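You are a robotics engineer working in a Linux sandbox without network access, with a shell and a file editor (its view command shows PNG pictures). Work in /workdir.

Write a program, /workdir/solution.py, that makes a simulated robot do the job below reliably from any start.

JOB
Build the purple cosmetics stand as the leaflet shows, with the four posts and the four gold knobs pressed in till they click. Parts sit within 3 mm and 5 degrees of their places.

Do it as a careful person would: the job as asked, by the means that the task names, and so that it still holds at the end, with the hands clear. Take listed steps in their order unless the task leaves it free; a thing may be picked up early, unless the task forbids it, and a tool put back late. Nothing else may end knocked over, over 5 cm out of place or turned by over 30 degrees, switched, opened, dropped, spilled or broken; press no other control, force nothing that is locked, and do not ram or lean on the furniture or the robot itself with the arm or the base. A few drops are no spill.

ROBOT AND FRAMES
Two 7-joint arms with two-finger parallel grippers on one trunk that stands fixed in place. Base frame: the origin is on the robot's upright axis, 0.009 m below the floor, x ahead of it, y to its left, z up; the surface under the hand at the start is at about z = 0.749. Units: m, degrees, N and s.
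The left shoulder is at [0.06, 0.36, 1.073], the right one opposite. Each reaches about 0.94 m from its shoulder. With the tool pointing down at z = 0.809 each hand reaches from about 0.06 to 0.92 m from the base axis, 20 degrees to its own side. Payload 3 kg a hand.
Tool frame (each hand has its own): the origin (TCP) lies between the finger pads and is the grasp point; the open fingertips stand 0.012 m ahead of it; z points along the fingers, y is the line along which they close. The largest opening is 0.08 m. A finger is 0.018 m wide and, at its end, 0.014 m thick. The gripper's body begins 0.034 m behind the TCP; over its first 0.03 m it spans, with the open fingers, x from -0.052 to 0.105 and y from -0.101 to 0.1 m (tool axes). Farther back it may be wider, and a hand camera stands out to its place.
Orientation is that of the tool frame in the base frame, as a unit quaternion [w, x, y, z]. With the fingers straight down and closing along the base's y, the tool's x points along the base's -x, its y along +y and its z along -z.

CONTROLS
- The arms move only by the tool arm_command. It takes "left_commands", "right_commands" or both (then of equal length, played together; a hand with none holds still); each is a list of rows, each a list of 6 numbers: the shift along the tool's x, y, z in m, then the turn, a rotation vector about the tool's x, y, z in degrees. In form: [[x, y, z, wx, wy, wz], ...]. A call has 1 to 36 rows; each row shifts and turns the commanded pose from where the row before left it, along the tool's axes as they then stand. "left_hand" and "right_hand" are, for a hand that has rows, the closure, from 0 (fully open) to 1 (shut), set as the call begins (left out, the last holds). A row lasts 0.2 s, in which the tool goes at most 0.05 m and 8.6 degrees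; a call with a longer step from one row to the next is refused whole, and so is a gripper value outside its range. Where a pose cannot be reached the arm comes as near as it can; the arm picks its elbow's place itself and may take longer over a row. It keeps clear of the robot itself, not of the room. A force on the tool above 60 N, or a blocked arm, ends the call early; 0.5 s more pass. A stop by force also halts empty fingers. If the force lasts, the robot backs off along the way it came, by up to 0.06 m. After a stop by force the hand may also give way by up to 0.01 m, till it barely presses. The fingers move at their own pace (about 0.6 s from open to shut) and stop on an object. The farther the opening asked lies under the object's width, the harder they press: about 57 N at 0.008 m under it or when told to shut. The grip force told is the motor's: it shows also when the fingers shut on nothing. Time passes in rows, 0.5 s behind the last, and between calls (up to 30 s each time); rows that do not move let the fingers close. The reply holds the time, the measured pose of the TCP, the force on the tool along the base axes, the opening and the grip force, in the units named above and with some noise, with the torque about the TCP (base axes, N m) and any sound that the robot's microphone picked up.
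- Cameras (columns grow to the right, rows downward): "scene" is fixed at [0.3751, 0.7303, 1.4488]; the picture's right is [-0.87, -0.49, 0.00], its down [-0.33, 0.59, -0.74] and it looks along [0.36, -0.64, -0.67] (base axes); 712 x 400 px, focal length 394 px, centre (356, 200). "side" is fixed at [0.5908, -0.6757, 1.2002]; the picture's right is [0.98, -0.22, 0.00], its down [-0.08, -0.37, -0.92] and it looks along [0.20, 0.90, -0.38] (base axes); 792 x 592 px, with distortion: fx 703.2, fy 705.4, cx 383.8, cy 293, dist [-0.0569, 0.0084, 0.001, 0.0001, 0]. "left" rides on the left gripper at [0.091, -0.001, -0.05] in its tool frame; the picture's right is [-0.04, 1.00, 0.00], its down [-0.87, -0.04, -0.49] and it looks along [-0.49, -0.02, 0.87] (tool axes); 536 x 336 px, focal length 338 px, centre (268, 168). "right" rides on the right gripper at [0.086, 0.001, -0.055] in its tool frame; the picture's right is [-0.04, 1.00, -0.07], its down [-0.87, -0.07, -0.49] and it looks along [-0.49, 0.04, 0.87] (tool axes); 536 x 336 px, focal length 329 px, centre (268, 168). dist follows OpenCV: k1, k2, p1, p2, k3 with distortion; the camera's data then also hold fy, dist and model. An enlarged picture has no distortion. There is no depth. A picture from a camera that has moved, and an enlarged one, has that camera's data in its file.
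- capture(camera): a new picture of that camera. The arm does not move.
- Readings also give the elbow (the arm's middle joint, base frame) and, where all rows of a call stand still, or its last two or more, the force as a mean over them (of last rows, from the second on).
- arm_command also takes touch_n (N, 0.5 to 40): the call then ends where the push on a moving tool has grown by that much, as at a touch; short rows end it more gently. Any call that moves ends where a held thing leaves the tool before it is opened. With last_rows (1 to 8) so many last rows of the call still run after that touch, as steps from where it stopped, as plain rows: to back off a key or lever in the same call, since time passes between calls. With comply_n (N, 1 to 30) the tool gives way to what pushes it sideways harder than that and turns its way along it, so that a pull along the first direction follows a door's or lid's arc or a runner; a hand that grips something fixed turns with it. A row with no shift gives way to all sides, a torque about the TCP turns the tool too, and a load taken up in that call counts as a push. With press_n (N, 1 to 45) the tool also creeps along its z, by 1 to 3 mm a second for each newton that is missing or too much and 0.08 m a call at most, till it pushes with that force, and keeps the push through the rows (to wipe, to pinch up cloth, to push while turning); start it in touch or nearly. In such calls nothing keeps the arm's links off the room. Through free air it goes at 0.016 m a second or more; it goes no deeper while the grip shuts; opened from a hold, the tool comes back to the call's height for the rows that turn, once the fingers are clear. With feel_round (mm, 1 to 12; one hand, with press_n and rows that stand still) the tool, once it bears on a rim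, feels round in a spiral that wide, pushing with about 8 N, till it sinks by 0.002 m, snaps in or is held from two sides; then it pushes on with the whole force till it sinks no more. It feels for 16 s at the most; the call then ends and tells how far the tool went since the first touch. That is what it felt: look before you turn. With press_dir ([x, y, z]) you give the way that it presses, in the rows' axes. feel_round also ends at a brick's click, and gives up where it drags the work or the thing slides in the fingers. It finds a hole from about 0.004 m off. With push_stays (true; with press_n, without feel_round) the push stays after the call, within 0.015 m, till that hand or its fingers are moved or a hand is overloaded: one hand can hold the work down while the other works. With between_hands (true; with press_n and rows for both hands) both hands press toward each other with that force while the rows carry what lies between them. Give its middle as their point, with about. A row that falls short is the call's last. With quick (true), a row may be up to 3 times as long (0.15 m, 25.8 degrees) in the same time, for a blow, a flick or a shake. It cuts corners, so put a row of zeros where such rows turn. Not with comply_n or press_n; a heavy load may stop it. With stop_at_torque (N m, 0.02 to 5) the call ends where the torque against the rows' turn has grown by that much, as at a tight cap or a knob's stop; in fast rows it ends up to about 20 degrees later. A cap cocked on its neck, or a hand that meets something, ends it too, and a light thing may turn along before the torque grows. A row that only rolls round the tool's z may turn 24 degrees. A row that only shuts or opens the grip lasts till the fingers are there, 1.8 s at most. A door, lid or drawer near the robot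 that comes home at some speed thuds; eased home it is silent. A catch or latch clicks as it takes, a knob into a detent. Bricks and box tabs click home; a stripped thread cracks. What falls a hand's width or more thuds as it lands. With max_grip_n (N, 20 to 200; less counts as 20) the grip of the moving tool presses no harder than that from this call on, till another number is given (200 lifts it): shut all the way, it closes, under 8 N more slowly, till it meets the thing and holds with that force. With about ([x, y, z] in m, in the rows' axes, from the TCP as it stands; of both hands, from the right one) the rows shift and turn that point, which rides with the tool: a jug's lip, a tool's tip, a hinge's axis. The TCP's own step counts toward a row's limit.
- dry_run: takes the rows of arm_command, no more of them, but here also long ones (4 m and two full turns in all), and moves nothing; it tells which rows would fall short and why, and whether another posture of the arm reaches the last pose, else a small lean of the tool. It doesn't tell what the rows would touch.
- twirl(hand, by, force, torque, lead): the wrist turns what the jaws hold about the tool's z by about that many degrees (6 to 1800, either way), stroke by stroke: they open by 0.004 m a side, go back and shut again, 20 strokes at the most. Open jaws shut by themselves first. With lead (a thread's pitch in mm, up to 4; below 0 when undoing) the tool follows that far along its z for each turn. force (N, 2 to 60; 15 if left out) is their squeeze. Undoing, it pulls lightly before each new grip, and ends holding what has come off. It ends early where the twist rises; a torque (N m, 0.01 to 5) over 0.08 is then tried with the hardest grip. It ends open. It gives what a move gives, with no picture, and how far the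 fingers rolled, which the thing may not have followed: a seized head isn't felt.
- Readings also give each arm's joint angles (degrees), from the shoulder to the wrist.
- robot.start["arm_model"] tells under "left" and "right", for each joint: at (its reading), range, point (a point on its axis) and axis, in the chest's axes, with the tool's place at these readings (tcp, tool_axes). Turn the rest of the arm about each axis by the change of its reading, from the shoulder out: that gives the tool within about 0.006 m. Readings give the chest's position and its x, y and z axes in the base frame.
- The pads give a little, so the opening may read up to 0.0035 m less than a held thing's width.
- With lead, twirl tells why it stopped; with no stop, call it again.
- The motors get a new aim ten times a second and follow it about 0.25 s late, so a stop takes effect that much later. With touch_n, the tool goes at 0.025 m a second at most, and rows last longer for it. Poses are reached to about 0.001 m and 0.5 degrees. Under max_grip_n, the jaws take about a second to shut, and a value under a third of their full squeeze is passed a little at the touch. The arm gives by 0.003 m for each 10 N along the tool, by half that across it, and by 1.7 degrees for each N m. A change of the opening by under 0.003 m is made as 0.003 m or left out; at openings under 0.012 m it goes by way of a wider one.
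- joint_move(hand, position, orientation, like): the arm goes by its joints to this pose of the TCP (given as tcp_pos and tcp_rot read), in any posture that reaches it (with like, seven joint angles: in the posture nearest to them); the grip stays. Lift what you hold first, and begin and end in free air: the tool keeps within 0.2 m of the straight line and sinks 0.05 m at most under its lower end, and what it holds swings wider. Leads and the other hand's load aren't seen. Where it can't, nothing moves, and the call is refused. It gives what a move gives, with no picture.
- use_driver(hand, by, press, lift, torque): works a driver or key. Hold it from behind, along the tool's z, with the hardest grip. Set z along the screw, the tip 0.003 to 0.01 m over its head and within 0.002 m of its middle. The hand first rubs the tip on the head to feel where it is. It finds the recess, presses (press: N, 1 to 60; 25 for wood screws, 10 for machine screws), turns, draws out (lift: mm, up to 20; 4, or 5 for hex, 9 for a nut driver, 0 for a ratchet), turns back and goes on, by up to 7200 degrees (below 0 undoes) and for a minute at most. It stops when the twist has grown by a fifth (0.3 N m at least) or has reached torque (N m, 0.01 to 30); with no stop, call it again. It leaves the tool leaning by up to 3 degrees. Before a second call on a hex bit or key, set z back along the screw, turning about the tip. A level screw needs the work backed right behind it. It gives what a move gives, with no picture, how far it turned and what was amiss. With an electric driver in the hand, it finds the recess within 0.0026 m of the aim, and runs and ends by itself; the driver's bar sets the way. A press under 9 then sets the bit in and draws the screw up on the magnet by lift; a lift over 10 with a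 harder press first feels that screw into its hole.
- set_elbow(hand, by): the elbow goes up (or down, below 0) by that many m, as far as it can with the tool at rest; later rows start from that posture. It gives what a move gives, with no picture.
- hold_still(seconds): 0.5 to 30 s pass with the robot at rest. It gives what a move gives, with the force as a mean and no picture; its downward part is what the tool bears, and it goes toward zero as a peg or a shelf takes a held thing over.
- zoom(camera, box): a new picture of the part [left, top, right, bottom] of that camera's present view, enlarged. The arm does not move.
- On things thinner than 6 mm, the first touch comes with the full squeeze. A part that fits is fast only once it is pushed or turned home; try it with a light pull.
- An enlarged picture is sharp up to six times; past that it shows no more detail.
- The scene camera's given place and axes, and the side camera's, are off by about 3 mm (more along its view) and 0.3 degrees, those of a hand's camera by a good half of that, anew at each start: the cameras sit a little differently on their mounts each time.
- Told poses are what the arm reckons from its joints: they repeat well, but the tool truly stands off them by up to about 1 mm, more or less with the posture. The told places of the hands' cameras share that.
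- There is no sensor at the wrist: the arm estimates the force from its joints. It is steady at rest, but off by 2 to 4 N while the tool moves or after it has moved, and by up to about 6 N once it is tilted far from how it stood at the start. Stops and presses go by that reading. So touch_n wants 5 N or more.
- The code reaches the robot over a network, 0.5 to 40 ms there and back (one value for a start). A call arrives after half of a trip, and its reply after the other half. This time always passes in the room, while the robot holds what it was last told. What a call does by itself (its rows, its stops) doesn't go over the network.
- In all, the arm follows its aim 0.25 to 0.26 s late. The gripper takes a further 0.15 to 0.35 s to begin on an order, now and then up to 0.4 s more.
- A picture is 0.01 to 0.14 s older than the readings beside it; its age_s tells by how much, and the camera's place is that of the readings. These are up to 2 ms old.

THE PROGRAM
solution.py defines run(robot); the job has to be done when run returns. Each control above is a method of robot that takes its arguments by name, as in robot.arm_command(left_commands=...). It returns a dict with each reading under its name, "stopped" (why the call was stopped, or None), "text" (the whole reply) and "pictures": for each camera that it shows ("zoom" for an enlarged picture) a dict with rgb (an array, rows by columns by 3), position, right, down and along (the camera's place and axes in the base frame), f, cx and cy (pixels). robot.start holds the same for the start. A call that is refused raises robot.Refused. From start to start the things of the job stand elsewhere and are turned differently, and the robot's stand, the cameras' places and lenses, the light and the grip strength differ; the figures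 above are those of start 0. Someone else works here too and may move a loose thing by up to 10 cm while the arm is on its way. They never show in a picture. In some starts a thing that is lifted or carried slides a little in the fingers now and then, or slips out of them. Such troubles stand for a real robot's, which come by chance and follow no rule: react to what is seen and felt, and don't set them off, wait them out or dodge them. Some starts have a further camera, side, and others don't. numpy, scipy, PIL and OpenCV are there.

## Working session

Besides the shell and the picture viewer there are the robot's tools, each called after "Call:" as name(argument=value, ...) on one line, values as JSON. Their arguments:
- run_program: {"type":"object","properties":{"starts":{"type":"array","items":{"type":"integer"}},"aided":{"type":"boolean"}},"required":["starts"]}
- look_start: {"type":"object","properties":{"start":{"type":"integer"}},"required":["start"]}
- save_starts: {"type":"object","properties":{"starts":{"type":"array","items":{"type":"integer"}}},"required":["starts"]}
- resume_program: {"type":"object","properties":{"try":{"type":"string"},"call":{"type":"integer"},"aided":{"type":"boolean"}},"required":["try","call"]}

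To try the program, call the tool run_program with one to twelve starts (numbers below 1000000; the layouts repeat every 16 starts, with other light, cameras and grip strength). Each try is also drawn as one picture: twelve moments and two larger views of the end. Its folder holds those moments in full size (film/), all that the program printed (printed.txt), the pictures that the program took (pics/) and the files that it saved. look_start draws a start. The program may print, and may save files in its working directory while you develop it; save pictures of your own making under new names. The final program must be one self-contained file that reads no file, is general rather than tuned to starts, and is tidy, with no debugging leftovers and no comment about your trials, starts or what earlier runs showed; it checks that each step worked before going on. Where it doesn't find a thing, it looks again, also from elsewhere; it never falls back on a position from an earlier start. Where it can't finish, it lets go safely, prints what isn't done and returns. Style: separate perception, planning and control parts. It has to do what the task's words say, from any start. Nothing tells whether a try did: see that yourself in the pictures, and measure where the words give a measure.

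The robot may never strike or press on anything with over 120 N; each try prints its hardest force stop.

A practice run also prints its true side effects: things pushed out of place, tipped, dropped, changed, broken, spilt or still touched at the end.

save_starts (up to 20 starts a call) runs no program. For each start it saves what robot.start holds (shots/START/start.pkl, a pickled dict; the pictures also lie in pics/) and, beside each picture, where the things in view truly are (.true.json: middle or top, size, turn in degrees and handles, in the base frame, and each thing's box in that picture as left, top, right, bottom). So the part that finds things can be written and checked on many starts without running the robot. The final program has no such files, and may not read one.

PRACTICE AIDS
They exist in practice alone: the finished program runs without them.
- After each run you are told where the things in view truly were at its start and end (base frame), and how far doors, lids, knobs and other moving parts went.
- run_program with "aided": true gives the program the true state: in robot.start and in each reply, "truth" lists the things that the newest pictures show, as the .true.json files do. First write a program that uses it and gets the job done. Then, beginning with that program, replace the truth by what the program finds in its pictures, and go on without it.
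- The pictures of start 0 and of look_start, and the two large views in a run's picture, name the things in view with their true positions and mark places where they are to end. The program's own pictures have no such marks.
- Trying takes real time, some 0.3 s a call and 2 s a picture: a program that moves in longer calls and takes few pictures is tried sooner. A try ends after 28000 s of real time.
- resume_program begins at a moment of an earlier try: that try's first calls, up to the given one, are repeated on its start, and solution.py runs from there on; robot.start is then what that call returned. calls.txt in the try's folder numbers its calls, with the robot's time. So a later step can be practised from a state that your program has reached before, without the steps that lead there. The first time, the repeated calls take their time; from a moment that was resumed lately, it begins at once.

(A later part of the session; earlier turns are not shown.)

View /tmp/m.png

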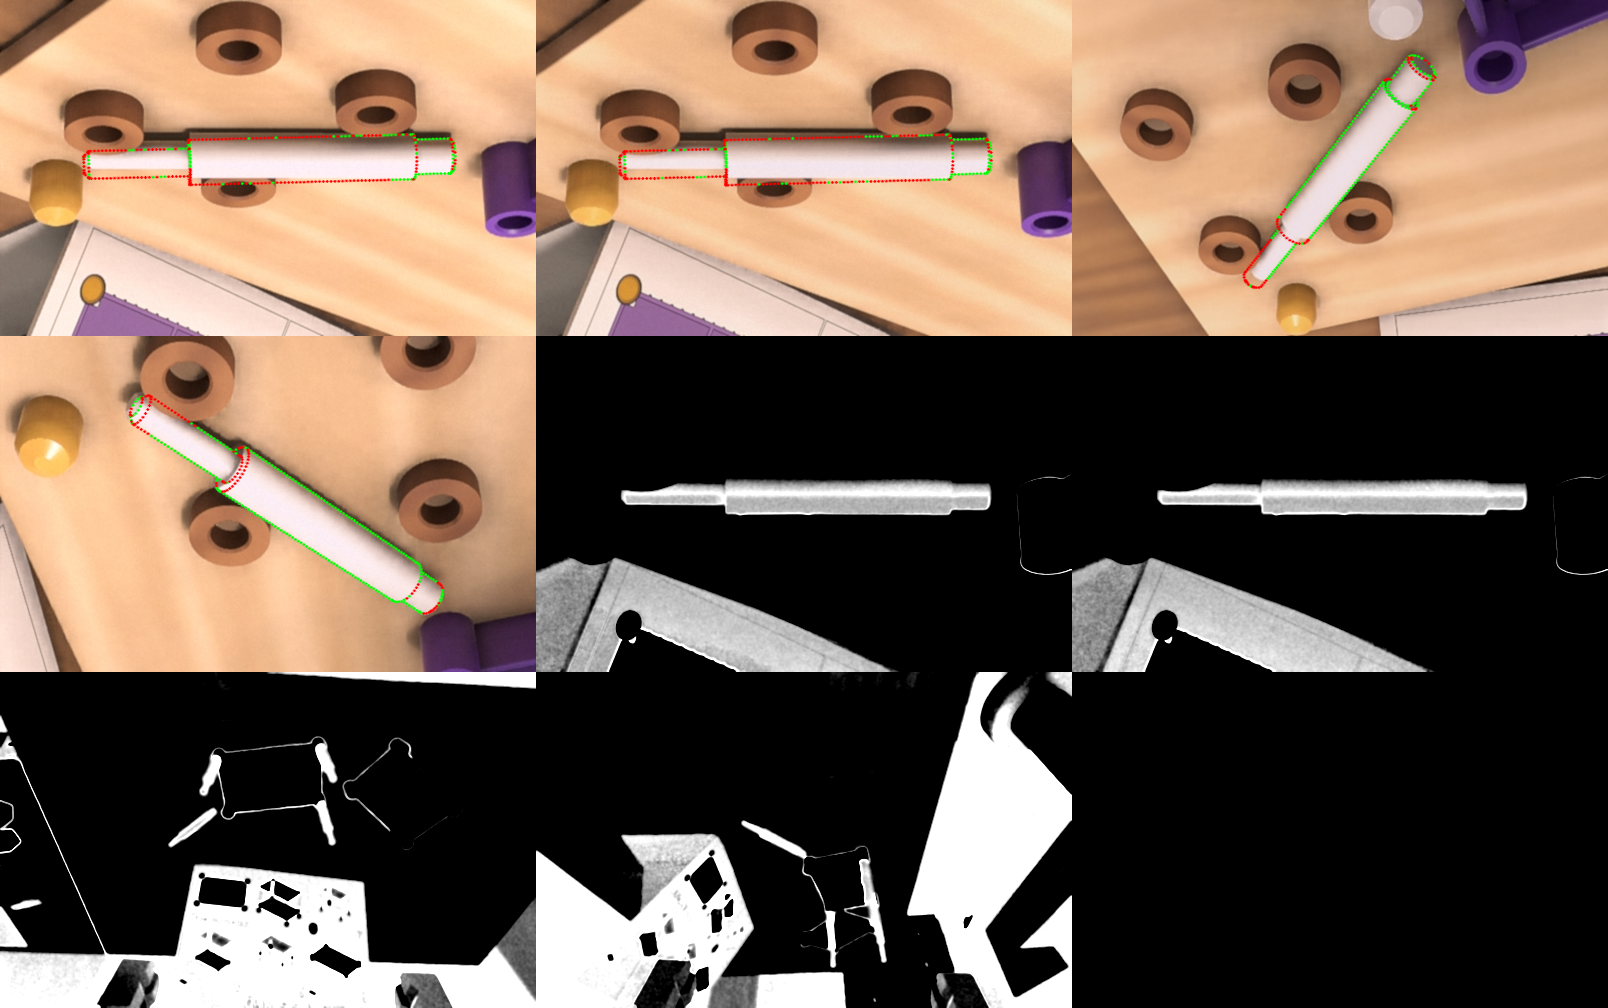

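```bash
cd /workdir && wc -l src/*.py && cat src/a_geometry.py src/b_fit.py
```

```text
   345 src/a_geometry.py
   270 src/b_fit.py
   340 src/c_find.py
   192 src/d_motion.py
   395 src/e_plan.py
   201 src/f_control.py
   525 src/g_task.py
  2268 total
"""Builds the cosmetics stand: four posts into the dark shelf, the light shelf on them, four knobs on top.

Geometry    poses, and solid models of the parts and of the hand
Perception  finds those models in the pictures and fits them to the edges there
Planning    chooses arms, grasps, viewpoints, places and paths that are in reach and clear
Control     moves the arms, grips, presses and takes pictures
Task        the leaflet's steps, each checked and tried again if it went wrong

Lengths are in metres, except in the models' tables (mm). A pose is a 4 x 4 matrix in the base frame.
"""
from collections import Counter
from contextlib import suppress
from dataclasses import dataclass, field, replace
from functools import cached_property, lru_cache
from itertools import product

import cv2
import numpy as np
from scipy import ndimage
from scipy.linalg import block_diag
from scipy.spatial.transform import Rotation

# ======================================================================================================
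# Geometry
# ======================================================================================================

MM = 0.001
DEG = np.pi / 180
X, Y, Z = np.eye(3)


def norm(v):
    return np.linalg.norm(v, axis=-1)


def unit(v):
    return v / np.maximum(norm(v), 1e-12)[..., None]


def heading(angle):
    """The level unit vector(s) at this angle from the x axis."""
    return np.stack([np.cos(angle), np.sin(angle), np.zeros_like(angle)], -1)


def bearing(v):
    return np.arctan2(v[..., 1], v[..., 0])


def wrap(angle):
    return (angle + np.pi) % (2 * np.pi) - np.pi


def grid(*axes):
    return np.stack(np.meshgrid(*axes, indexing="ij"), -1).reshape(-1, len(axes)).astype(float)


def span(half, step):
    n = int(half / step + 1e-6)
    return np.arange(-n, n + 1) * step


def shift(v):
    v = np.asarray(v, float)
    pose = np.tile(np.eye(4), v.shape[:-1] + (1, 1))
    pose[..., :3, 3] = v
    return pose


def turn(axis, angle=1.0):
    """Pose(s) turned by the rotation vector axis * angle."""
    v = np.asarray(angle, float)[..., None] * axis
    pose = np.tile(np.eye(4), v.shape[:-1] + (1, 1))
    pose[..., :3, :3] = Rotation.from_rotvec(v.reshape(-1, 3)).as_matrix().reshape(v.shape[:-1] + (3, 3))
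    return pose


def rotvec(pose):
    return Rotation.from_matrix(pose[..., :3, :3]).as_rotvec()


def swing(a, b):
    """The shortest rotation vector that takes unit vector a to b."""
    axis = np.cross(a, b)
    return unit(axis) * np.arctan2(norm(axis), np.sum(a * b, -1))[..., None]


def about(point, pose):
    return shift(point) @ pose @ shift(-point)


def inverse(pose):
    return np.linalg.inv(pose)


def origin(pose):
    return pose[..., :3, 3]


def pose_gap(a, b):
    """How far two poses are apart, at a hand's width from their origins."""
    error = inverse(a) @ b
    return norm(origin(error)) + 0.1 * norm(rotvec(error))


def apply(pose, points):
    """Points through one pose, or (n, 3) points through each of many."""
    moved = np.asarray(points) @ np.swapaxes(pose[..., :3, :3], -1, -2)
    return moved + (origin(pose) if pose.ndim == 2 else origin(pose)[..., None, :])


def line(a, b, spacing):
    n = max(1, int(round(norm(b - a) / spacing)))
    return a + (np.arange(n)[:, None] + 0.5) / n * (b - a)


def spokes(radius, spacing):
    n = max(8, int(2 * np.pi * radius / spacing))
    return heading(np.arange(n) * 2 * np.pi / n)


def segment_distance(a, b, points):
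    """Distances (m, n) from m segments a-b to n points."""
    along, offset = (b - a)[:, None], points - a[:, None]
    t = np.clip(np.sum(offset * along, -1) / np.sum(along * along, -1), 0, 1)
    return norm(offset - t[..., None] * along)


class Shape:
    """A solid made of boxes and of turned pieces whose axes run along z.

    turned: (x, y, [(radius, z), ...] from the foot up);  boxes: (x0, x1, y0, y1, z0, z1);
    holes: (x, y, (radius, z) of the mouth, (radius, z) where the bore begins).
    """

    def __init__(self, name, colour=None, turned=(), boxes=(), holes=()):
        self.name, self.colour = name, colour
        self.boxes = np.reshape(boxes, (-1, 3, 2)) * MM
        self.rims = np.reshape([(x, y, *p) for x, y, profile in turned for p in profile], (-1, 4)) * MM
        self.cones = np.reshape([(x, y, *a, *b) for x, y, profile in turned
                                 for a, b in zip(profile, profile[1:]) if b[1] > a[1]], (-1, 6)) * MM
        self.holes = np.reshape([(x, y, *mouth, *bore) for x, y, mouth, bore in holes], (-1, 6)) * MM

    @lru_cache(maxsize=None)
    def surface(self, spacing):
        """Points all over the surface."""
        points = []
        for a, b in zip(self.rims, self.rims[1:]):
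            if np.all(a[:2] == b[:2]):
                points += [(x, y, z) + r * spokes(r, spacing)
                           for x, y, r, z in np.linspace(a, b, int(norm(b - a) / spacing) + 2)]
        for box in self.boxes:
            ticks = [np.linspace(a, b, int((b - a) / spacing) + 2) for a, b in box]
            points += [grid(*ticks[:k], box[k], *ticks[k + 1:]) for k in range(3)]
        return np.unique(np.concatenate(points), axis=0)

    @property
    def skin(self):
        return self.surface(9 * MM)

    @property
    def round(self):
        return not len(self.boxes)

    @cached_property
    def middle(self):
        return Z * (self.skin[:, 2].min() + self.skin[:, 2].max()) / 2

    def distance(self, points):
        """About how far points lie outside the solid (below 0: inside)."""
        x, y, z = np.moveaxis(points, -1, 0)
        gaps = [[np.abs(v - (a + b) / 2) - (b - a) / 2 for v, (a, b) in zip((x, y, z), box.tolist())]
                for box in self.boxes]
        gaps += [[np.hypot(x - cx, y - cy) - max(r0, r1), np.abs(z - (z0 + z1) / 2) - (z1 - z0) / 2]
                 for cx, cy, r0, z0, r1, z1 in self.cones.tolist()]
        return np.min([np.sqrt(sum(np.maximum(g, 0) ** 2 for g in gap)) + np.minimum(np.max(gap, 0), 0)
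                       for gap in gaps], 0)

    def blocks(self, eye, points, slack=0.08 * MM):
        """Whether the solid, shrunk by slack, lies between the eye and each point."""
        ray = points - eye
        ray = np.where(np.abs(ray) < 1e-9, 1e-9, ray)[:, None]
        ends = [(self.boxes[..., k] + s - eye) / ray for k, s in enumerate((slack, -slack))]
        in_box = np.maximum(np.minimum(*ends).max(-1), 0) < np.minimum(np.maximum(*ends).min(-1), 1)
        x, y, r0, z0, r1, z1 = self.cones.T
        dx, dy, dz = np.moveaxis(ray, -1, 0)
        ends = (z0 + slack - eye[2]) / dz, (z1 - slack - eye[2]) / dz
        first, last = np.maximum(np.minimum(*ends), 0), np.minimum(np.maximum(*ends), 1)
        slope = (r1 - r0) / (z1 - z0)
        ex, ey, er = eye[0] - x, eye[1] - y, r0 - slack + slope * (eye[2] - z0)
        a, b = dx ** 2 + dy ** 2 - (slope * dz) ** 2, ex * dx + ey * dy - er * slope * dz
        nearest = np.clip(-b / np.where(np.abs(a) < 1e-12, 1e-12, a), first, last)
        depth = np.min([a * t * t + 2 * b * t for t in (first, nearest, last)], 0) + ex ** 2 + ey ** 2 - er ** 2
        return in_box.any(1) | ((first < last) & (depth < 0)).any(1)

    def edges(self, eye, spacing, with_boxes):
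        """Points and tangents of the edges and outlines that face the eye, hidden ones too."""
        pieces = []
        for x, y, r, z in np.concatenate([self.rims, self.holes[:, :4]]):
            out = spokes(r, spacing)
            pieces.append(((x, y, z) + r * out, np.cross(Z, out)))
        for x, y, mouth, level, r, z in self.holes:
            out = spokes(r, spacing)
            ray = eye - (x, y, z) - r * out
            through = norm((r * out + ray * (level - z) / ray[:, 2:])[:, :2]) < mouth - 0.5 * MM
            if z != level:
                pieces.append(((x, y, z) + r * out[through], np.cross(Z, out[through])))
        segments = []
        for x, y, r0, z0, r1, z1 in self.cones:
            to_eye = eye - (x, y, z0)
            cosine = (r0 + (r1 - r0) / (z1 - z0) * to_eye[2]) / max(norm(to_eye[:2]), 1e-9)
            if abs(cosine) < 1:
                for out in heading(bearing(to_eye) + np.arccos(cosine) * np.array([-1, 1])):
                    segments.append(((x, y, z0) + r0 * out, (x, y, z1) + r1 * out))
        for box in self.boxes if with_boxes else ():
            corners = grid(*box)
            segments += [(corners[i], corners[i + k]) for i in range(8) for k in (2, 4)
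                         if not i & k and norm(corners[i + k] - corners[i]) > 0.03]
        for a, b in segments:
            points = line(a, b, spacing)
            pieces.append((points, np.tile(unit(b - a), (len(points), 1))))
        return [np.concatenate(column) for column in zip(*pieces)]


@dataclass(eq=False)
class Body:
    """A shape at a pose and size."""
    shape: Shape
    pose: np.ndarray
    scale: float = 1.0

    def at(self, local):
        return apply(self.pose, np.asarray(local) * self.scale)

    def local(self, points):
        return (points - origin(self.pose)) @ self.pose[:3, :3] / self.scale

    def moved(self, motion):
        return replace(self, pose=motion @ self.pose)

    def blocks(self, eye, points, slack=0.08 * MM):
        return self.shape.blocks(self.local(eye), self.local(points), slack)

    def distance(self, points):
        return self.shape.distance(self.local(points)) * self.scale

    @property
    def centre(self):
        return self.at(self.shape.middle)

    @property
    def axis(self):
        return self.pose[:3, 2]

    @property
    def tilt(self):
        return np.arccos(np.clip(self.axis[2], -1, 1))

    @property
    def skin(self):
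        return self.at(self.shape.skin)


def motion_between(body, pose):
    """The least motion that takes the body to the pose, or to one in which it looks the same."""
    if body.shape.round:
        return shift(origin(pose)) @ turn(swing(body.axis, pose[:3, 2])) @ shift(-origin(body.pose))
    return pose @ turn(Z, np.pi * (pose[:3, 0] @ body.pose[:3, 0] < 0)) @ inverse(body.pose)


# The kit at its usual size; the size at hand is measured.
CORNERS = [(93.7, 55.8), (-93.7, 55.8), (-93.7, -55.8), (93.7, -55.8)]
POST_PROFILE = [(6, 0), (7, 1), (7, 16), (9, 16), (9, 106), (5.5, 106), (5.5, 146), (3.5, 148)]
KNOB_PROFILE = [(11, 0), (11, 16), (8.5, 21), (3, 24)]
SOCKET_PROFILE = [(12, 0), (12, 32)]
TRAY = [(-84, 84, 54, 58, 0, 27), (-84, 84, -58, -54, 0, 27), (92, 96, -46, 46, 0, 27),
        (-96, -92, -46, 46, 0, 27), (-2, 2, -56, 56, 0, 27), (-92, 92, -54, 54, 0, 4)]

POST = Shape("post", "white", turned=[(0, 0, POST_PROFILE)])
KNOB = Shape("knob", "gold", turned=[(0, 0, KNOB_PROFILE)], holes=[(0, 0, (7.4, 0), (5.8, 1.5))])
BOTTOM = Shape("bottom shelf", "purple", [(x, y, SOCKET_PROFILE) for x, y in CORNERS], TRAY,
               [(x, y, (8.6, 32), (7.1, 30.5)) for x, y in CORNERS])
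TOP = Shape("top shelf", "purple", [(x, y, SOCKET_PROFILE) for x, y in CORNERS], TRAY,
            [(x, y, (6, 32), (6, 32)) for x, y in CORNERS])
BOARD = Shape("board", "wood", boxes=[(-275, 275, -165, 165, 0, 14)])
RINGS = Shape("the board's rings", turned=[(x, y, [(15, 14), (15, 26), (8, 26)]) for x in (160, 230) for y in (0, 80)])

# The gripper with its camera, in the tool frame. A finger: (half width, from, to outward of its pad, from, to in z).
FINGER = [(9, 0, 14, -8, 12), (10, 5, 21, -22, -8), (11, 0, 27, -36, -22)]
HAND_BOXES = [(-22, 22, -102, 102, -64, -32), (-32, 32, -104, 104, -128, -64), (-53, -20, -16, 16, -84, -38),
              (74, 108, -24, 24, -62, -40), (74, 120, -24, 24, -84, -54), (30, 80, -12, 12, -104, -66)]
WRIST = (0, 0, [(52, -290), (52, -165), (85, -165), (85, -128)])


@lru_cache(maxsize=None)
def hand_shape(opening_mm, whole):
    boxes = [(-w, w, *sorted((s * (opening_mm / 2 + a), s * (opening_mm / 2 + b))), z0, z1)
             for w, a, b, z0, z1 in FINGER for s in (-1, 1)]
    return Shape("hand", boxes=boxes + HAND_BOXES, turned=[WRIST]) if whole else Shape("fingers", boxes=boxes)


def hand(pose, opening):
    return Body(hand_shape(round(opening / MM), True), pose)


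def fingers(pose, opening):
    return Body(hand_shape(round(opening / MM), False), pose)


# The leaflet's order: each part's shape, and the place of its foot from the bottom shelf's.
SEATS = [(shape, np.array(place) * MM) for shape, places in (
    (POST, [(x, y, 16) for x, y in CORNERS]), (TOP, [(0, 0, 122)]), (KNOB, [(x, y, 154) for x, y in CORNERS]))
    for place in places]
TOP_SEAT = 4
KNOB_SEATS = range(TOP_SEAT + 1, len(SEATS))
TALLEST = 0.175     # about the height of the whole stand


@dataclass
class Scene:
    """What is known of the things on the table. A part in a hand is not among them."""
    board: Body
    bottom: Body
    loose: list = field(default_factory=list)
    seated: set = field(default_factory=set)        # the seats that have a part on them
    home: set = field(default_factory=set)          # those where it is all the way in

    def seat(self, number):
        """The part of this seat as it is to end."""
        shape, place = SEATS[number]
        return Body(shape, self.bottom.pose @ shift(place * self.bottom.scale), self.bottom.scale)

    def bodies(self, *without):
        """All but the board itself, and but these bodies or seat numbers."""
        parts = [body for body in (self.bottom, *self.loose) if body and body not in without]
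        return [replace(self.board, shape=RINGS), *parts, *[self.seat(n) for n in self.seated if n not in without]]

    def lacks(self, shape, held):
        """How many parts of this shape are neither seated, nor loose, nor among the held shapes."""
        free_seats = sum(s is shape and n not in self.seated for n, (s, _) in enumerate(SEATS))
        return free_seats - sum(body.shape is shape for body in self.loose) - held.count(shape)

    def due(self):
        """The seats of the leaflet's present step that are not done."""
        undone = [n for n in range(len(SEATS)) if n not in self.home]
        return [n for n in undone if SEATS[n][0] is SEATS[undone[0]][0]]


# ======================================================================================================
# Perception: pictures, and fitting a model to their edges
# ======================================================================================================

def ramp(value, low, high):
    return np.clip((value - low) / (high - low), 0, 1)


def sample(image, pixels):
    flat = pixels.reshape(-1, 2).astype(np.float32)
    rows = np.pad(flat, ((0, -len(flat) % 512 or 512), (0, 0))).reshape(-1, 512, 2)
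    values = cv2.remap(image, rows, None, cv2.INTER_LINEAR, borderMode=cv2.BORDER_REPLICATE)
    return values.reshape((-1,) + image.shape[2:])[:len(flat)].reshape(pixels.shape[:-1] + image.shape[2:])


def slopes(image):
    return [cv2.Sobel(image, cv2.CV_32F, *order, scale=1 / 8) for order in ((1, 0), (0, 1))]


@dataclass(eq=False)
class View:
    """A picture with its camera (x right, y down, z along), and the robot's parts that may hide things in it."""
    source: str
    rgb: np.ndarray
    pose: np.ndarray
    f: float
    middle: np.ndarray
    screens: list = field(default_factory=list)
    cast: tuple = (0.14, 0.29)      # the hue that this camera gives to the board; at first, that of pale wood
    maps: dict = field(default_factory=dict)

    @property
    def eye(self):
        return origin(self.pose)

    def project(self, points):
        q = (points - self.eye) @ self.pose[:3, :3]
        return self.middle + self.f * q[..., :2] / np.maximum(q[..., 2:], 1e-4)

    def pixel_size(self, points):
        return np.maximum((points - self.eye) @ self.pose[:3, 2], 0.03) / self.f

    def frames(self, pixels, border=3):
        return np.all((pixels > border) & (pixels < np.array(self.rgb.shape[1::-1]) - 1 - border), -1)

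    def shows(self, points, others=()):
        """Which points are in the picture and hidden neither by the robot nor by the other bodies."""
        seen = self.frames(self.project(points))
        for bodies, slack in ((self.screens, -2 * MM), (others, -0.3 * MM)):
            for body in bodies:
                seen[seen] = ~body.blocks(self.eye, points[seen], slack)
        return seen

    def kept(self, key, make):
        if key not in self.maps:
            self.maps[key] = make()
        return self.maps[key]

    def unscreened(self):
        """1 for the pixels that look past the robot's hands, else 0."""
        def make():
            mask = np.ones(self.rgb.shape[:2], np.float32)
            points = np.concatenate([body.skin for body in self.screens])
            points = points[self.frames(self.project(points), -20)]
            for (u, v), size in zip(self.project(points), self.pixel_size(points)):
                cv2.circle(mask, (int(u), int(v)), int(0.006 / size) + 1, 0, cv2.FILLED)
            return mask
        return self.kept("unscreened", make)

    def blurred(self, sigma):
        return self.kept(sigma, lambda: cv2.GaussianBlur(self.rgb.astype(np.float32), (0, 0), sigma))

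    def tones(self):
        """Per pixel, how much redder and yellower than the board it is, and how bright; all as logarithms."""
        r, g, b = np.moveaxis(np.log(self.blurred(0.8) + 6), -1, 0)
        return np.dstack([r - g - self.cast[0], g - b - self.cast[1], g]).astype(np.float32)

    def likeness(self, colour):
        """How much each pixel has this colour, 0 to about 1."""
        def make():
            red, yellow, bright = np.moveaxis(self.tones(), -1, 0)
            if colour == "purple":
                return ramp(yellow, -0.36, -0.52) * ramp(red, -0.16, -0.06)
            if colour == "white":
                return ramp(abs(yellow + 0.22), 0.19, 0.08) * ramp(abs(red + 0.08), 0.17, 0.08) * ramp(bright, 3.8, 4.2)
            if colour == "gold":
                return 4 * np.maximum(yellow - 0.8 * red, 0) * np.exp(1.3 * (bright - np.percentile(bright, 90)))
            hue = ramp(abs(yellow), 0.17, 0.09) * ramp(abs(red), 0.11, 0.05)
            return hue * ramp(bright - np.percentile(bright * hue, 95), -0.55, -0.25)
        return self.kept((colour, self.cast), make)

    def edge_field(self, colour, sigma):
        """Per pixel: the edge direction as (cos 2a, sin 2a), and the way out of the colour; both fade with contrast."""
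        def make():
            image = self.blurred(sigma)
            gx, gy = [g * sigma / (image.mean(-1, keepdims=True) + 30) for g in slopes(image)]
            xx, yy, xy = [cv2.GaussianBlur(p.sum(-1), (0, 0), 0.7 * sigma) for p in (gx * gx, gy * gy, gx * gy)]
            total = xx + yy + 0.02 ** 2
            cx, cy = [-g * sigma for g in slopes(cv2.GaussianBlur(self.likeness(colour), (0, 0), sigma))]
            size = np.hypot(cx, cy) + 0.15
            return np.dstack([(xx - yy) / total, 2 * xy / total, cx / size, cy / size]).astype(np.float32)
        return self.kept((colour, self.cast, sigma), make)


def octave(pixels):
    """The blur, out of a few, that suits a detail of so many pixels."""
    return float(0.8 * 1.5 ** np.clip(np.round(np.log(pixels / 0.8) / np.log(1.5)), 0, 7))


@dataclass
class Outline:
    """The edges of a body that a view should show."""
    view: View
    local: np.ndarray      # points on the body
    normal: np.ndarray     # across the edge in the picture; outward where it is the body's outline
    outer: np.ndarray      # whether it is
    found: np.ndarray = None      # the pixel where an edge was found
    strength: np.ndarray = None   # how clear that edge is, 0 to 1


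def outline(body, view, others=(), gap=4):
    """The visible edges, a point about every gap pixels. The trays' rounded walls count only from afar."""
    size = view.pixel_size(body.centre)
    eye = body.local(view.eye)
    local, tangent = body.shape.edges(eye, max(gap * size, 0.7 * MM), gap * size > 3.5 * MM)
    seen = view.frames(view.project(body.at(local)))
    local, tangent = local[seen], tangent[seen]
    lifted = local + 2.5 * MM * unit(eye - local)
    seen = ~body.shape.blocks(eye, lifted) & view.shows(body.at(lifted), others)
    sunk = body.shape.distance(local) < -1.2 * MM
    seen &= sunk | ~body.shape.blocks(eye, local)
    local, tangent = local[seen], tangent[seen]
    across = unit(np.cross(local - eye, tangent)) * max(1.5 * size, 0.6 * MM)
    ahead, behind = [body.shape.blocks(eye, eye + 3 * (local + s * across - eye), 0) for s in (1, -1)]
    across[ahead] *= -1
    normal = unit(view.project(body.at(local + tangent * MM)) - view.project(body.at(local)))[:, ::-1] * (1, -1)
    side = np.sum(normal * (view.project(body.at(local + across)) - view.project(body.at(local))), -1)
    return Outline(view, local, normal * np.sign(side)[:, None], ahead != behind)


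def search(body, views, offsets, step, others=()):
    """Tries the body at all offsets, which lie step apart. Returns it at the best, and how well it matches there."""
    total, count = np.zeros(len(offsets)), 20
    for view in views:
        pixels = step / view.pixel_size(body.centre)
        edge = outline(body, view, others, gap=max(3, 1.3 * pixels))
        nx, ny = edge.normal.T
        wanted = np.stack([nx * nx - ny * ny, 2 * nx * ny, nx * edge.outer, ny * edge.outer], -1)
        wanted[~edge.outer] *= 0.6
        pixel = view.project(body.at(edge.local) + offsets[:, None])
        seen = sample(view.edge_field(body.shape.colour, octave(0.5 * pixels)), pixel)
        total += np.einsum("onk,nk,on->o", seen, wanted, view.frames(pixel))
        count += len(nx)
    return body.moved(shift(offsets[total.argmax()])), total.max() / count


def trace(body, view, reach, others=()):
    """Looks across each edge of the body, reach to either side, for the edge in the picture."""
    edge = outline(body, view, others)
    points = body.at(edge.local)
    pixel = view.project(points)
    half = max(2.5, reach / view.pixel_size(points.mean(0) if len(points) else body.centre))
    sigma, step = octave(half / 7), half / 8
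    across = pixel[:, None] + (np.arange(-12, 13) * step)[:, None] * edge.normal[:, None]
    along = edge.normal[:, None, ::-1] * (1, -1) * 1.2 * sigma
    before, on, after = [sample(view.blurred(sigma), across + k * along) for k in (-1, 0, 1)]
    level = on.mean((1, 2))[:, None] + 30
    slope = norm(np.gradient(before + on + after, axis=1)) / 3 / step * sigma / level
    sideways = norm(after - before) / 2.4 / level
    clear = slope ** 2 / (slope ** 2 + 4 * sideways ** 2 + 0.012 ** 2)
    like = sample(view.likeness(body.shape.colour), across)
    leaves = np.clip(like[:, :-6] - like[:, 6:], -1, 1) * edge.outer[:, None]
    peak = (slope[:, 3:-3] >= slope[:, 2:-4]) & (slope[:, 3:-3] > slope[:, 4:-2])
    merit = peak * (np.sqrt(slope) * clear)[:, 3:-3] * np.exp(leaves - (np.arange(-9, 10) / 7) ** 2)
    i, k = np.arange(len(pixel)), merit.argmax(1) + 3
    a, b, c = slope[i, k - 1], slope[i, k], slope[i, k + 1]
    offset = (k - 12 + np.clip((c - a) / np.maximum(4 * b - 2 * a - 2 * c, 1e-9), -0.5, 0.5)) * step
    edge.found = pixel + offset[:, None] * edge.normal
    edge.strength = clear[i, k] * peak.any(1)
    return edge


def misfit(body, edge):
    """How far (m) each found edge lies from the model's, the way a point must go to close that, and pixel sizes."""
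    view, points = edge.view, body.at(edge.local)
    pixel, size = view.project(points), view.pixel_size(points)
    depthwise = -np.sum(edge.normal * (pixel - view.middle), -1) / view.f
    way = np.column_stack([edge.normal, depthwise]) @ view.pose[:3, :3].T
    return np.sum(edge.normal * (edge.found - pixel), -1) * size, way, size


def freedom(level=0.01, height=0.01, tilt=20 * DEG, yaw=20 * DEG, scale=1e-6):
    """How far a fit may be expected to shift, turn and resize a body."""
    return np.array([level, level, height, tilt, tilt, yaw, scale])


# How far a camera may be off in its own axes: anew with each posture of the arm, and for good on its mount.
POSTURE_DOUBT = np.repeat([0.6 * MM, 0.08 * DEG], 3)
MOUNT_DOUBT = np.array([2 * MM, 2 * MM, 4 * MM, 0.2 * DEG, 0.2 * DEG, 0.2 * DEG])


def adjusted(body, change):
    grown = replace(body, scale=body.scale * (1 + change[6]))
    return grown.moved(shift(change[:3]) @ about(body.centre, turn(change[3:6])) @ shift(body.centre - grown.centre))


def small_motion(change):
    return shift(change[:3]) @ turn(change[3:])


@dataclass
class Fit:
    body: Body
    edges: list
    camera_errors: np.ndarray

    @property
    def views(self):
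        return [edge.view for edge in self.edges]

    @cached_property
    def agreement(self):
        """Per view and edge point, whether the picture has a clear edge just there."""
        result = []
        for edge in self.edges:
            error, _, size = misfit(self.body, edge)
            result.append(edge.strength * (np.abs(error) < np.maximum(0.9 * size, 0.35 * MM)))
        return result

    @property
    def quality(self):
        """The share of the expected edges that are there; the outline counts double."""
        weights = [1 + edge.outer for edge in self.edges]
        return sum(a @ w for a, w in zip(self.agreement, weights)) / (sum(w.sum() for w in weights) + 10)


def equations(body, edges):
    """The edges' misfits, how they change with the body and with each camera, their pixel sizes and strengths."""
    parts = []
    for k, edge in enumerate(edges):
        error, way, size = misfit(body, edge)
        points, axes = body.at(edge.local), edge.view.pose[:3, :3]
        lever = points - body.centre
        rates = np.zeros((len(points), 7 + 6 * len(edges)))
        rates[:, :7] = np.column_stack([way, np.cross(lever, way), np.sum(lever * way, -1)])
        rates[:, 7 + 6 * k:13 + 6 * k] = -np.hstack([way @ axes, np.cross(points - edge.view.eye, way) @ axes])
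        parts.append((error, rates, size, edge.strength))
    return [np.concatenate(column) for column in zip(*parts)]


def refine(body, views, free, reach=0.003, others=(), doubt=POSTURE_DOUBT, mount_doubt=np.zeros(6)):
    """Draws the body, and the cameras within their doubt, onto the edges, looking in ever narrower bands."""
    same_camera = [[a.source == b.source for a in views] for b in views]
    spread = np.kron(np.eye(len(views)), np.diag(doubt ** 2)) + np.kron(same_camera, np.diag(mount_doubt ** 2))
    prior = np.linalg.inv(block_diag(np.diag(free ** 2), spread))
    change, fitted, placed = np.zeros(len(prior)), body, views
    for band in np.geomspace(reach, 0.6 * MM, 5):
        edges = [trace(fitted, view, band, others) for view in placed]
        error, rates, size, strength = equations(fitted, edges)
        step = np.zeros_like(change)
        for tolerance in (0.8, 0.5, 0.3, 0.2, 0.2):
            left = (error - rates @ step) / np.maximum(tolerance * band, 0.6 * size)
            weight = strength / (1 + left ** 2) ** 2 / (size + 0.5 * MM) ** 2
            step = np.linalg.solve(rates.T * weight @ rates + prior, rates.T @ (weight * error) - prior @ change)
        change = change + step
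        fitted = adjusted(body, change[:7])
        placed = [replace(view, pose=view.pose @ small_motion(off)) for view, off in zip(views, change[7:].reshape(-1, 6))]
    return Fit(fitted, [replace(edge, view=view) for edge, view in zip(edges, placed)], change[7:].reshape(-1, 6))
```

```bash
cd /workdir && cat src/c_find.py
```

```text
# ======================================================================================================
# Perception: finding the things on the table
# ======================================================================================================

PLAN_CELL = 4 * MM
PLAN = grid(np.arange(0.35, 1.15, PLAN_CELL), np.arange(-0.85, 0.85, PLAN_CELL), [0]).reshape(200, -1, 3)
TABLE_HEIGHTS = np.arange(0.68, 0.86, 0.01)


def votes(views, images, points):
    """The mean of the images at the points, over the views that show them; less where only one does."""
    total, count = 0, 0
    for view, image in zip(views, images):
        pixels = view.project(points)
        shown = view.frames(pixels) * sample(view.unscreened(), pixels)
        total, count = total + sample(image, pixels) * shown, count + shown
    return (total / np.maximum(count, 1.7)).astype(np.float32)


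def spots(view, colour, width, near):
    """The likeness of a colour where it stands out in patches narrower than width, at about the distance of near."""
    pixels = int(width / view.pixel_size(near)) | 1
    image = view.likeness(colour)
    narrow = cv2.morphologyEx(image, cv2.MORPH_TOPHAT, np.ones((pixels, pixels), np.uint8))
    return np.clip(np.minimum(narrow, 1.5 * (image - cv2.GaussianBlur(image, (0, 0), pixels / 2))), 0, 1)


def peaks(score, count, apart, least):
    """The cells of the highest local maxima of a map over PLAN."""
    cells = np.argwhere((score == ndimage.maximum_filter(score, int(2 * apart / PLAN_CELL) | 1)) & (score > least))
    return sorted(map(tuple, cells), key=lambda cell: -score[cell])[:count]


def rectangles(image, length, width, count):
    """(Score, pose at z = 0) where a rectangle of this size is brightest against its border in a map over PLAN."""
    steps = span(np.hypot(length, width) / 2 + 0.04, PLAN_CELL)
    yaws, scores = np.arange(0, 180, 3) * DEG, []
    for yaw in yaws:
        local = np.abs(apply(turn(Z, -yaw), grid(steps, steps, [0]))).reshape(len(steps), -1, 3)
        outside = np.maximum(local[..., 0] - length / 2, local[..., 1] - width / 2)
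        inner, border = outside < 0, (outside >= 0) & (outside < 0.025)
        kernel = inner / inner.sum() - 0.6 * border / border.sum()
        scores.append(cv2.filter2D(image, -1, kernel.astype(np.float32), borderType=cv2.BORDER_CONSTANT))
    score, yaw = np.max(scores, 0), yaws[np.argmax(scores, 0)]
    return [(score[cell], shift(PLAN[cell]) @ turn(Z, yaw[cell])) for cell in peaks(score, count, 0.03, 0.15)]


def square(half, step):
    return grid(span(half, step), span(half, step), [0])


def cube(half, step):
    return grid(*[span(half, step)] * 3)


def best_match(guesses, views, offsets, step, others=(), count=1):
    """The few guesses that match best, each at its best offset."""
    matches = sorted((search(guess, views, offsets, step, others) for guess in guesses), key=lambda m: -m[1])
    return [body for body, _ in matches[:count]]


def turned_about_centre(body, rotations):
    return [body.moved(about(body.centre, turn(rotation))) for rotation in rotations]


def distinct(fits, apart, least):
    """The good fits, best first, without those that repeat a better one."""
    kept = []
    for fit in sorted(fits, key=lambda f: -f.quality):
        if fit.quality > least and all(norm(fit.body.centre - k.body.centre) > apart for k in kept):
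            kept.append(fit)
    return kept


def tones_at(views, points, others=()):
    """The median tones of the points in the views that show them."""
    seen = [sample(view.tones(), view.project(points[view.shows(points, others)])) for view in views]
    return np.median(np.concatenate(seen + [np.zeros((1, 3))]), 0)


def shelf_level(views):
    """The height of the shelves' feet: at about that height the views agree best on what is purple."""
    images = [view.likeness("purple") for view in views]
    return max(TABLE_HEIGHTS, key=lambda z: np.sum(votes(views, images, PLAN[::2, ::2] + z * Z) ** 3)) - 0.016


def find_shelves(views, levels, scale, count, others=()):
    """Up to so many shelves, with their feet near these levels. Steep tilts are tried last."""
    images, guesses, fits = [view.likeness("purple") for view in views], [], []
    for level in levels:
        purple = votes(views, images, PLAN + (level + 0.016) * Z)
        guesses += [(score, Body(TOP, shift(level * Z) @ pose, scale))
                    for score, pose in rectangles(purple, 0.2 * scale, 0.125 * scale, 4)]
    guesses.sort(key=lambda guess: -guess[0])
    for tilt, (_, guess) in product((0, 21 * DEG), guesses[:5]):
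        good = distinct(fits, 0.05, 0.5)
        if len(good) < count and all(norm(fit.body.centre - guess.centre) > 0.09 for fit in good):
            turns = grid(span(tilt, 7 * DEG), span(tilt, 7 * DEG), span(4 * DEG, 4 * DEG))
            body, = best_match(turned_about_centre(guess, turns), views, cube(0.018, 0.006), 0.006, others)
            fits.append(refine(body, views, freedom(scale=0.03), 0.009, others, mount_doubt=MOUNT_DOUBT))
    return [fit.body for fit in distinct(fits, 0.05, 0.4)[:count]]


def name_shelves(shelves, views):
    """Two shelves as (bottom, top): the darker is the bottom one."""
    floor = grid(span(0.07, 0.01), span(0.03, 0.01), [0.02])
    dark, light = sorted(shelves, key=lambda shelf: tones_at(views, shelf.at(floor))[2])
    return replace(dark, shape=BOTTOM), replace(light, shape=TOP)


def colour_cast(views, points, others):
    """The hue that the camera of these views gives to the board, from points that mostly lie on it."""
    return tuple((views[0].cast + tones_at(views, points, others)[:2]).tolist())


def find_board(views, level, scale, others):
    """The board with its top near this level; its y axis points away from the robot."""
    wood = votes(views, [view.likeness("wood") + 0.5 * view.likeness("purple") for view in views], PLAN + level * Z)
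    half_length, half_width, thickness = BOARD.boxes[0, :, 1] * scale
    fits = []
    for _, pose in rectangles(wood, 2 * half_length, 2 * half_width, 2):
        guess = Body(BOARD, shift((level - thickness) * Z) @ pose @ turn(Z, np.pi * (pose[0, 1] < 0)), scale)
        yaws = turned_about_centre(guess, span(3 * DEG, 1.5 * DEG)[:, None] * Z)
        body, = best_match(yaws, views, square(0.042, 0.006), 0.006, others)
        free = freedom(height=MM, tilt=1e-6, scale=0.005)
        fits.append(refine(body, views, free, 0.009, others, mount_doubt=MOUNT_DOUBT))
    return next((fit.body for fit in distinct(fits, 1.0, 0.3)), None)


def inset(board, points):
    """How far inside the board's edges points lie."""
    return (BOARD.boxes[0, :2, 1] - np.abs(board.local(points)[..., :2])).min(-1) * board.scale


def top_of(board):
    return board.at(2 * BOARD.middle)[2]


def ground(board, points):
    """The height of the board or the table under the points."""
    return np.where(inset(board, points) > 0, top_of(board), origin(board.pose)[2])


def near_board(board, points):
    """Whether a part may be at these points: around the board, but not where the leaflet stands behind it."""
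    along, across, _ = np.moveaxis(board.local(points), -1, 0)
    return (inset(board, points) > -0.25) & ((across < 0.2) | (np.abs(along) > 0.22))


def standing_posts(views, board, others):
    """The posts that stand upright on the board or the table, clearest first."""
    images = [spots(view, "white", 0.06, board.centre) for view in views]
    feet = PLAN + ground(board, PLAN)[..., None] * Z
    score = np.mean([votes(views, images, feet + z * Z) for z in np.arange(0.015, 0.14, 0.015)], 0)
    fits = []
    for cell in peaks(score * near_board(board, feet), 16, 0.012, 0.2):
        post, _ = search(Body(POST, shift(feet[cell]), board.scale), views, square(0.009, 0.003), 0.003, others)
        fits.append(refine(post, views, freedom(height=0.5 * MM, tilt=0.5 * DEG), 0.003, others))
    return [squared(fit.body, board) for fit in distinct(apart_from(fits, others), 0.016, 0.43)]


def fallen_posts(views, board, others):
    """What may be posts that lie or lean, likeliest first: straight runs of white in the space over the table."""
    images = [spots(view, "white", 0.06, board.centre) for view in views]
    near = PLAN[near_board(board, PLAN)]
    space = (near[:, None] + np.arange(0.008, 0.08, 0.005)[:, None] * Z + origin(board.pose) * Z).reshape(-1, 3)
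    score = votes(views, images, space)
    cloud = space[np.argsort(-score)[:min(4000, np.sum(score > 0.4))]]
    for body in others:
        cloud = cloud[body.distance(cloud) > (0.006 if body.shape is POST else 0)]
    length, fits, random = 2 * POST.middle[2] * board.scale, [], np.random.default_rng(0)
    while len(cloud) > 10 and len(fits) < 10:
        a, b = random.choice(cloud, (2, 20000))
        apt = (norm(b - a) > 0.04) & (norm(b - a) < length)
        if not apt.any():
            break
        axes = unit(b - a)[apt]
        centres = (a + b)[apt] / 2 + axes * random.uniform(-0.02, 0.02, (apt.sum(), 1))
        runs = centres[:, None] + axes[:, None] * np.linspace(-length / 2, length / 2, 15)[:, None]
        rests = np.abs(runs[..., 2].min(1) - top_of(board) - 0.003) < 0.016
        best = np.argmax(votes(views, images, runs).mean(1) + 0.1 * rests)
        for axis in (axes[best], -axes[best]):
            guess = Body(POST, shift(centres[best] - axis * length / 2) @ turn(swing(Z, axis)), board.scale)
            offsets = grid(span(0.004, 0.004), span(0.004, 0.004), span(0.036, 0.003)) @ guess.pose[:3, :3].T
            fits.append(refine(search(guess, views, offsets, 0.004, others)[0], views, freedom(), 0.006, others))
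        cloud = cloud[segment_distance(runs[best, :1], runs[best, -1:], cloud)[0] > 0.018]
    fits = [fit for fit in apart_from(fits, others) if has_colour(fit.body, views, others)]
    return [squared(fit.body, board) for fit in distinct(fits, 0.016, 0.38)]


def likely_knobs(views, board, others):
    """What may be loose knobs, on the table or in a shelf, likeliest first. How they lie is only a guess from afar."""
    images, fits = [spots(view, "gold", 0.04, board.centre) for view in views], []
    raised = [body for body in others if body.shape is TOP and body.centre[2] > top_of(board) + 0.05]
    floors = [(top_of(board), near_board(board, PLAN)),
              *[(origin(shelf.pose)[2] + 0.008, norm((PLAN - shelf.centre)[..., :2]) < 0.1) for shelf in raised]]
    for level, area in floors:
        points = PLAN + (level + 0.007) * Z
        score = cv2.GaussianBlur(votes(views, images, points), (0, 0), 1.2) * area
        for cell in peaks(score, 16, 0.012, 0.15):
            guess = Body(KNOB, shift(points[cell] - KNOB.middle), board.scale)
            body, _ = search(guess, views, cube(0.012, 0.003), 0.003, others)
            fits.append(refine(body, views, freedom(tilt=0.5 * DEG), 0.003, others))
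    return [squared(fit.body, board) for fit in distinct(apart_from(fits, others), 0.016, 0.25)]


def apart_from(fits, others):
    return [fit for fit in fits if all(body.distance(fit.body.centre) > 0.002 for body in others)]


def same_part(guess, known):
    """The one of the known parts that is at the place of the guess, or None."""
    return next((part for part in known if part.shape is guess.shape and norm(part.centre - guess.centre) < 0.008), None)


def squared(part, board):
    """A round part with its y axis level; if it nearly stands on the board or the table, then exactly so."""
    foot = origin(part.pose)
    floor = ground(board, foot + square(0.005, 0.005))
    gap = min(foot[2] - floor, key=abs)
    if part.tilt < (8 if part.shape is KNOB else 2) * DEG and abs(gap) < 0.0025:
        return replace(part, pose=shift(foot - gap * Z))
    return replace(part, pose=shift(foot) @ turn(Z, bearing(part.axis)) @ turn(Y, part.tilt))


def rests(part, board, others):
    """Whether a part bears on something, and neither floats nor sinks in."""
    points = part.at(part.shape.surface(2.5 * MM))
    gap = min(np.min(points[:, 2] - ground(board, points)), *[body.distance(points).min() for body in others])
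    return abs(gap) < 0.003


def track(body, views, others, free, reach=0.012):
    """Fits a body again that may have been pushed a little along the table."""
    body, _ = search(body, views, square(reach, 0.002), 0.002, others)
    return refine(body, views, free, 0.003, others)


def fit_in_hand(part, tool, views, others):
    """Fits a held part, which may have slid or turned between the pads, in views whose cameras are set right."""
    slides = grid(span(0.014, 0.002), [0], span(0.026 if part.shape is POST else 0.014, 0.002)) @ tool[:3, :3].T
    if part.shape is POST:
        slides = apply(turn(swing(-tool[:3, 2], part.axis)), slides) - 0.012 * part.axis
    free = freedom(tilt=(1.5 if part.shape is KNOB else 5) * DEG)

    def best_fit(guesses):
        fits = [refine(body, views, free, 0.003, others, doubt=POSTURE_DOUBT / 4) for body in guesses]
        return max(fits, key=lambda fit: fit.quality)

    sunk = [part.moved(shift(-depth * Z)) for depth in np.arange(0, 0.013, 0.003)]
    slid = best_fit([*sunk, search(part, views, slides, 0.002, others)[0]])
    if slid.quality > 0.6:
        return slid
    turns = span(36 * DEG, (6 if part.shape is KNOB else 2) * DEG)
    guesses = [part.moved(about(origin(tool), turn(tool[:3, 1], angle))) for angle in turns]
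    turned = best_fit(best_match(guesses, views, slides, 0.002, others, count=3))
    return turned if turned.quality > slid.quality + 0.05 else slid


def fit_closely(part, views, board, others):
    """Fits a loose post or knob in close views, whichever way round it lies."""
    if part.shape is KNOB:
        images = [cv2.GaussianBlur(spots(view, "gold", 0.04, part.centre), (0, 0), 0.006 / view.pixel_size(part.centre))
                  for view in views]
        places = part.centre + cube(0.02, 0.002)
        centres = places[votes(views, images, places).argmax()], search(part, views, cube(0.009, 0.003), 0.003)[0].centre
        attitudes = [(0, 0), (180, 0), *product((50, 90, 116, 151), range(0, 360, 24))]
        guesses = [replace(part, pose=shift(centre) @ turn(Z, yaw * DEG) @ turn(Y, tilt * DEG) @ shift(-KNOB.middle))
                   for tilt, yaw in attitudes for centre in centres]
        matches = [match for group, count in ((guesses[:2], 1), (guesses[2:4], 1), (guesses[4:], 8))
                   for match in best_match(group, views, cube(0.006, 0.002), 0.002, others, count)]
    else:
        part, _ = search(part, views, cube(0.009, 0.003), 0.003, others)
        matches = [search(body, views, span(0.02, 0.002)[:, None] * part.axis, 0.002, others)[0]
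                   for body in turned_about_centre(part, np.outer([0, np.pi], part.pose[:3, 1]))]
    return max((refine(body, views, freedom(), 0.003, others) for body in matches),
               key=lambda fit: fit.quality + 0.15 * rests(fit.body, board, others))


def seen_in_depth(points, views, others):
    """Whether two of the views show a good share of the points from well apart."""
    rays = [unit(view.eye - points.mean(0)) for view in views if view.shows(points, others).mean() > 0.25]
    return any(norm(a - b) > 0.45 for a, b in product(rays, rays))


def has_colour(body, views, others):
    inner = body.centre + 0.6 * (body.skin - body.centre)
    values = [sample(view.likeness(body.shape.colour), view.project(inner[view.shows(inner, others)])) for view in views]
    return np.median(np.concatenate(values + [[0]])) > 0.3


def levelled(shelf, board):
    """A shelf that nearly lies flat on the board, exactly so."""
    if shelf.tilt > 1.5 * DEG or abs(origin(shelf.pose)[2] - top_of(board)) > 0.004:
        return shelf
    return replace(shelf, pose=shift([*origin(shelf.pose)[:2], top_of(board)]) @ turn(Z, bearing(shelf.pose[:3, 0])))


def find_stand(views, last, held):
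    """The scene with only the shelves and what sits on its seats; None without the bottom shelf.

    Of the last scene it keeps the board and which parts are home. held: the shapes in the hands.
    """
    board, level = last.board, top_of(last.board)
    storey = SEATS[TOP_SEAT][1] * board.scale
    wanted = [shape for shape in (BOTTOM, TOP) if shape not in held]
    shelves = find_shelves(views, [level + storey[2]], board.scale, 1) if len(last.home) >= TOP_SEAT else []
    if shelves and TOP in wanted and shelves[0].tilt < 8 * DEG:
        under = levelled(replace(shelves[0], pose=shift([*shelves[0].centre[:2], level])
                                 @ turn(Z, bearing(shelves[0].pose[:3, 0]))), board)
        named = {BOTTOM: under, TOP: shelves[0]}
    else:
        shelves += find_shelves(views, [level], board.scale, len(wanted) - len(shelves))
        named = dict(zip(wanted, name_shelves(shelves, views) if len(shelves) == 2 else shelves))
    if BOTTOM in wanted and BOTTOM not in named:
        return None
    for shape, shelf in named.items():
        others = [other for other in named.values() if other is not shelf]
        named[shape] = levelled(refine(Body(shape, shelf.pose, board.scale), views, freedom(), 0.005, others).body, board)
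    scene = Scene(board, named.get(BOTTOM), [named[TOP]] if TOP in named else [], set(last.home), set(last.home))
    if scene.bottom and last.bottom and scene.bottom.pose[:3, 0] @ last.bottom.pose[:3, 0] < 0:
        scene.bottom = replace(scene.bottom, pose=scene.bottom.pose @ turn(Z, np.pi))
    for seat in scene.due() if scene.bottom else ():
        if is_taken(scene, seat, views):
            scene.seated.add(seat)
    if TOP_SEAT in scene.seated:
        scene.loose = []
    return scene


def is_taken(scene, seat, views):
    """Whether a part sits on the seat, pressed in or not."""
    if seat == TOP_SEAT:
        return any(norm(shelf.centre - scene.seat(seat).centre) < 0.003 for shelf in scene.loose)
    others = scene.bodies()
    part, _ = search(scene.seat(seat), views, np.arange(0, 0.014, 0.002)[:, None] * Z, 0.002, others)
    fit = refine(part, views, freedom(level=MM, tilt=2 * DEG), 0.003, others)
    return fit.quality > 0.4 and has_colour(fit.body, views, others)
```

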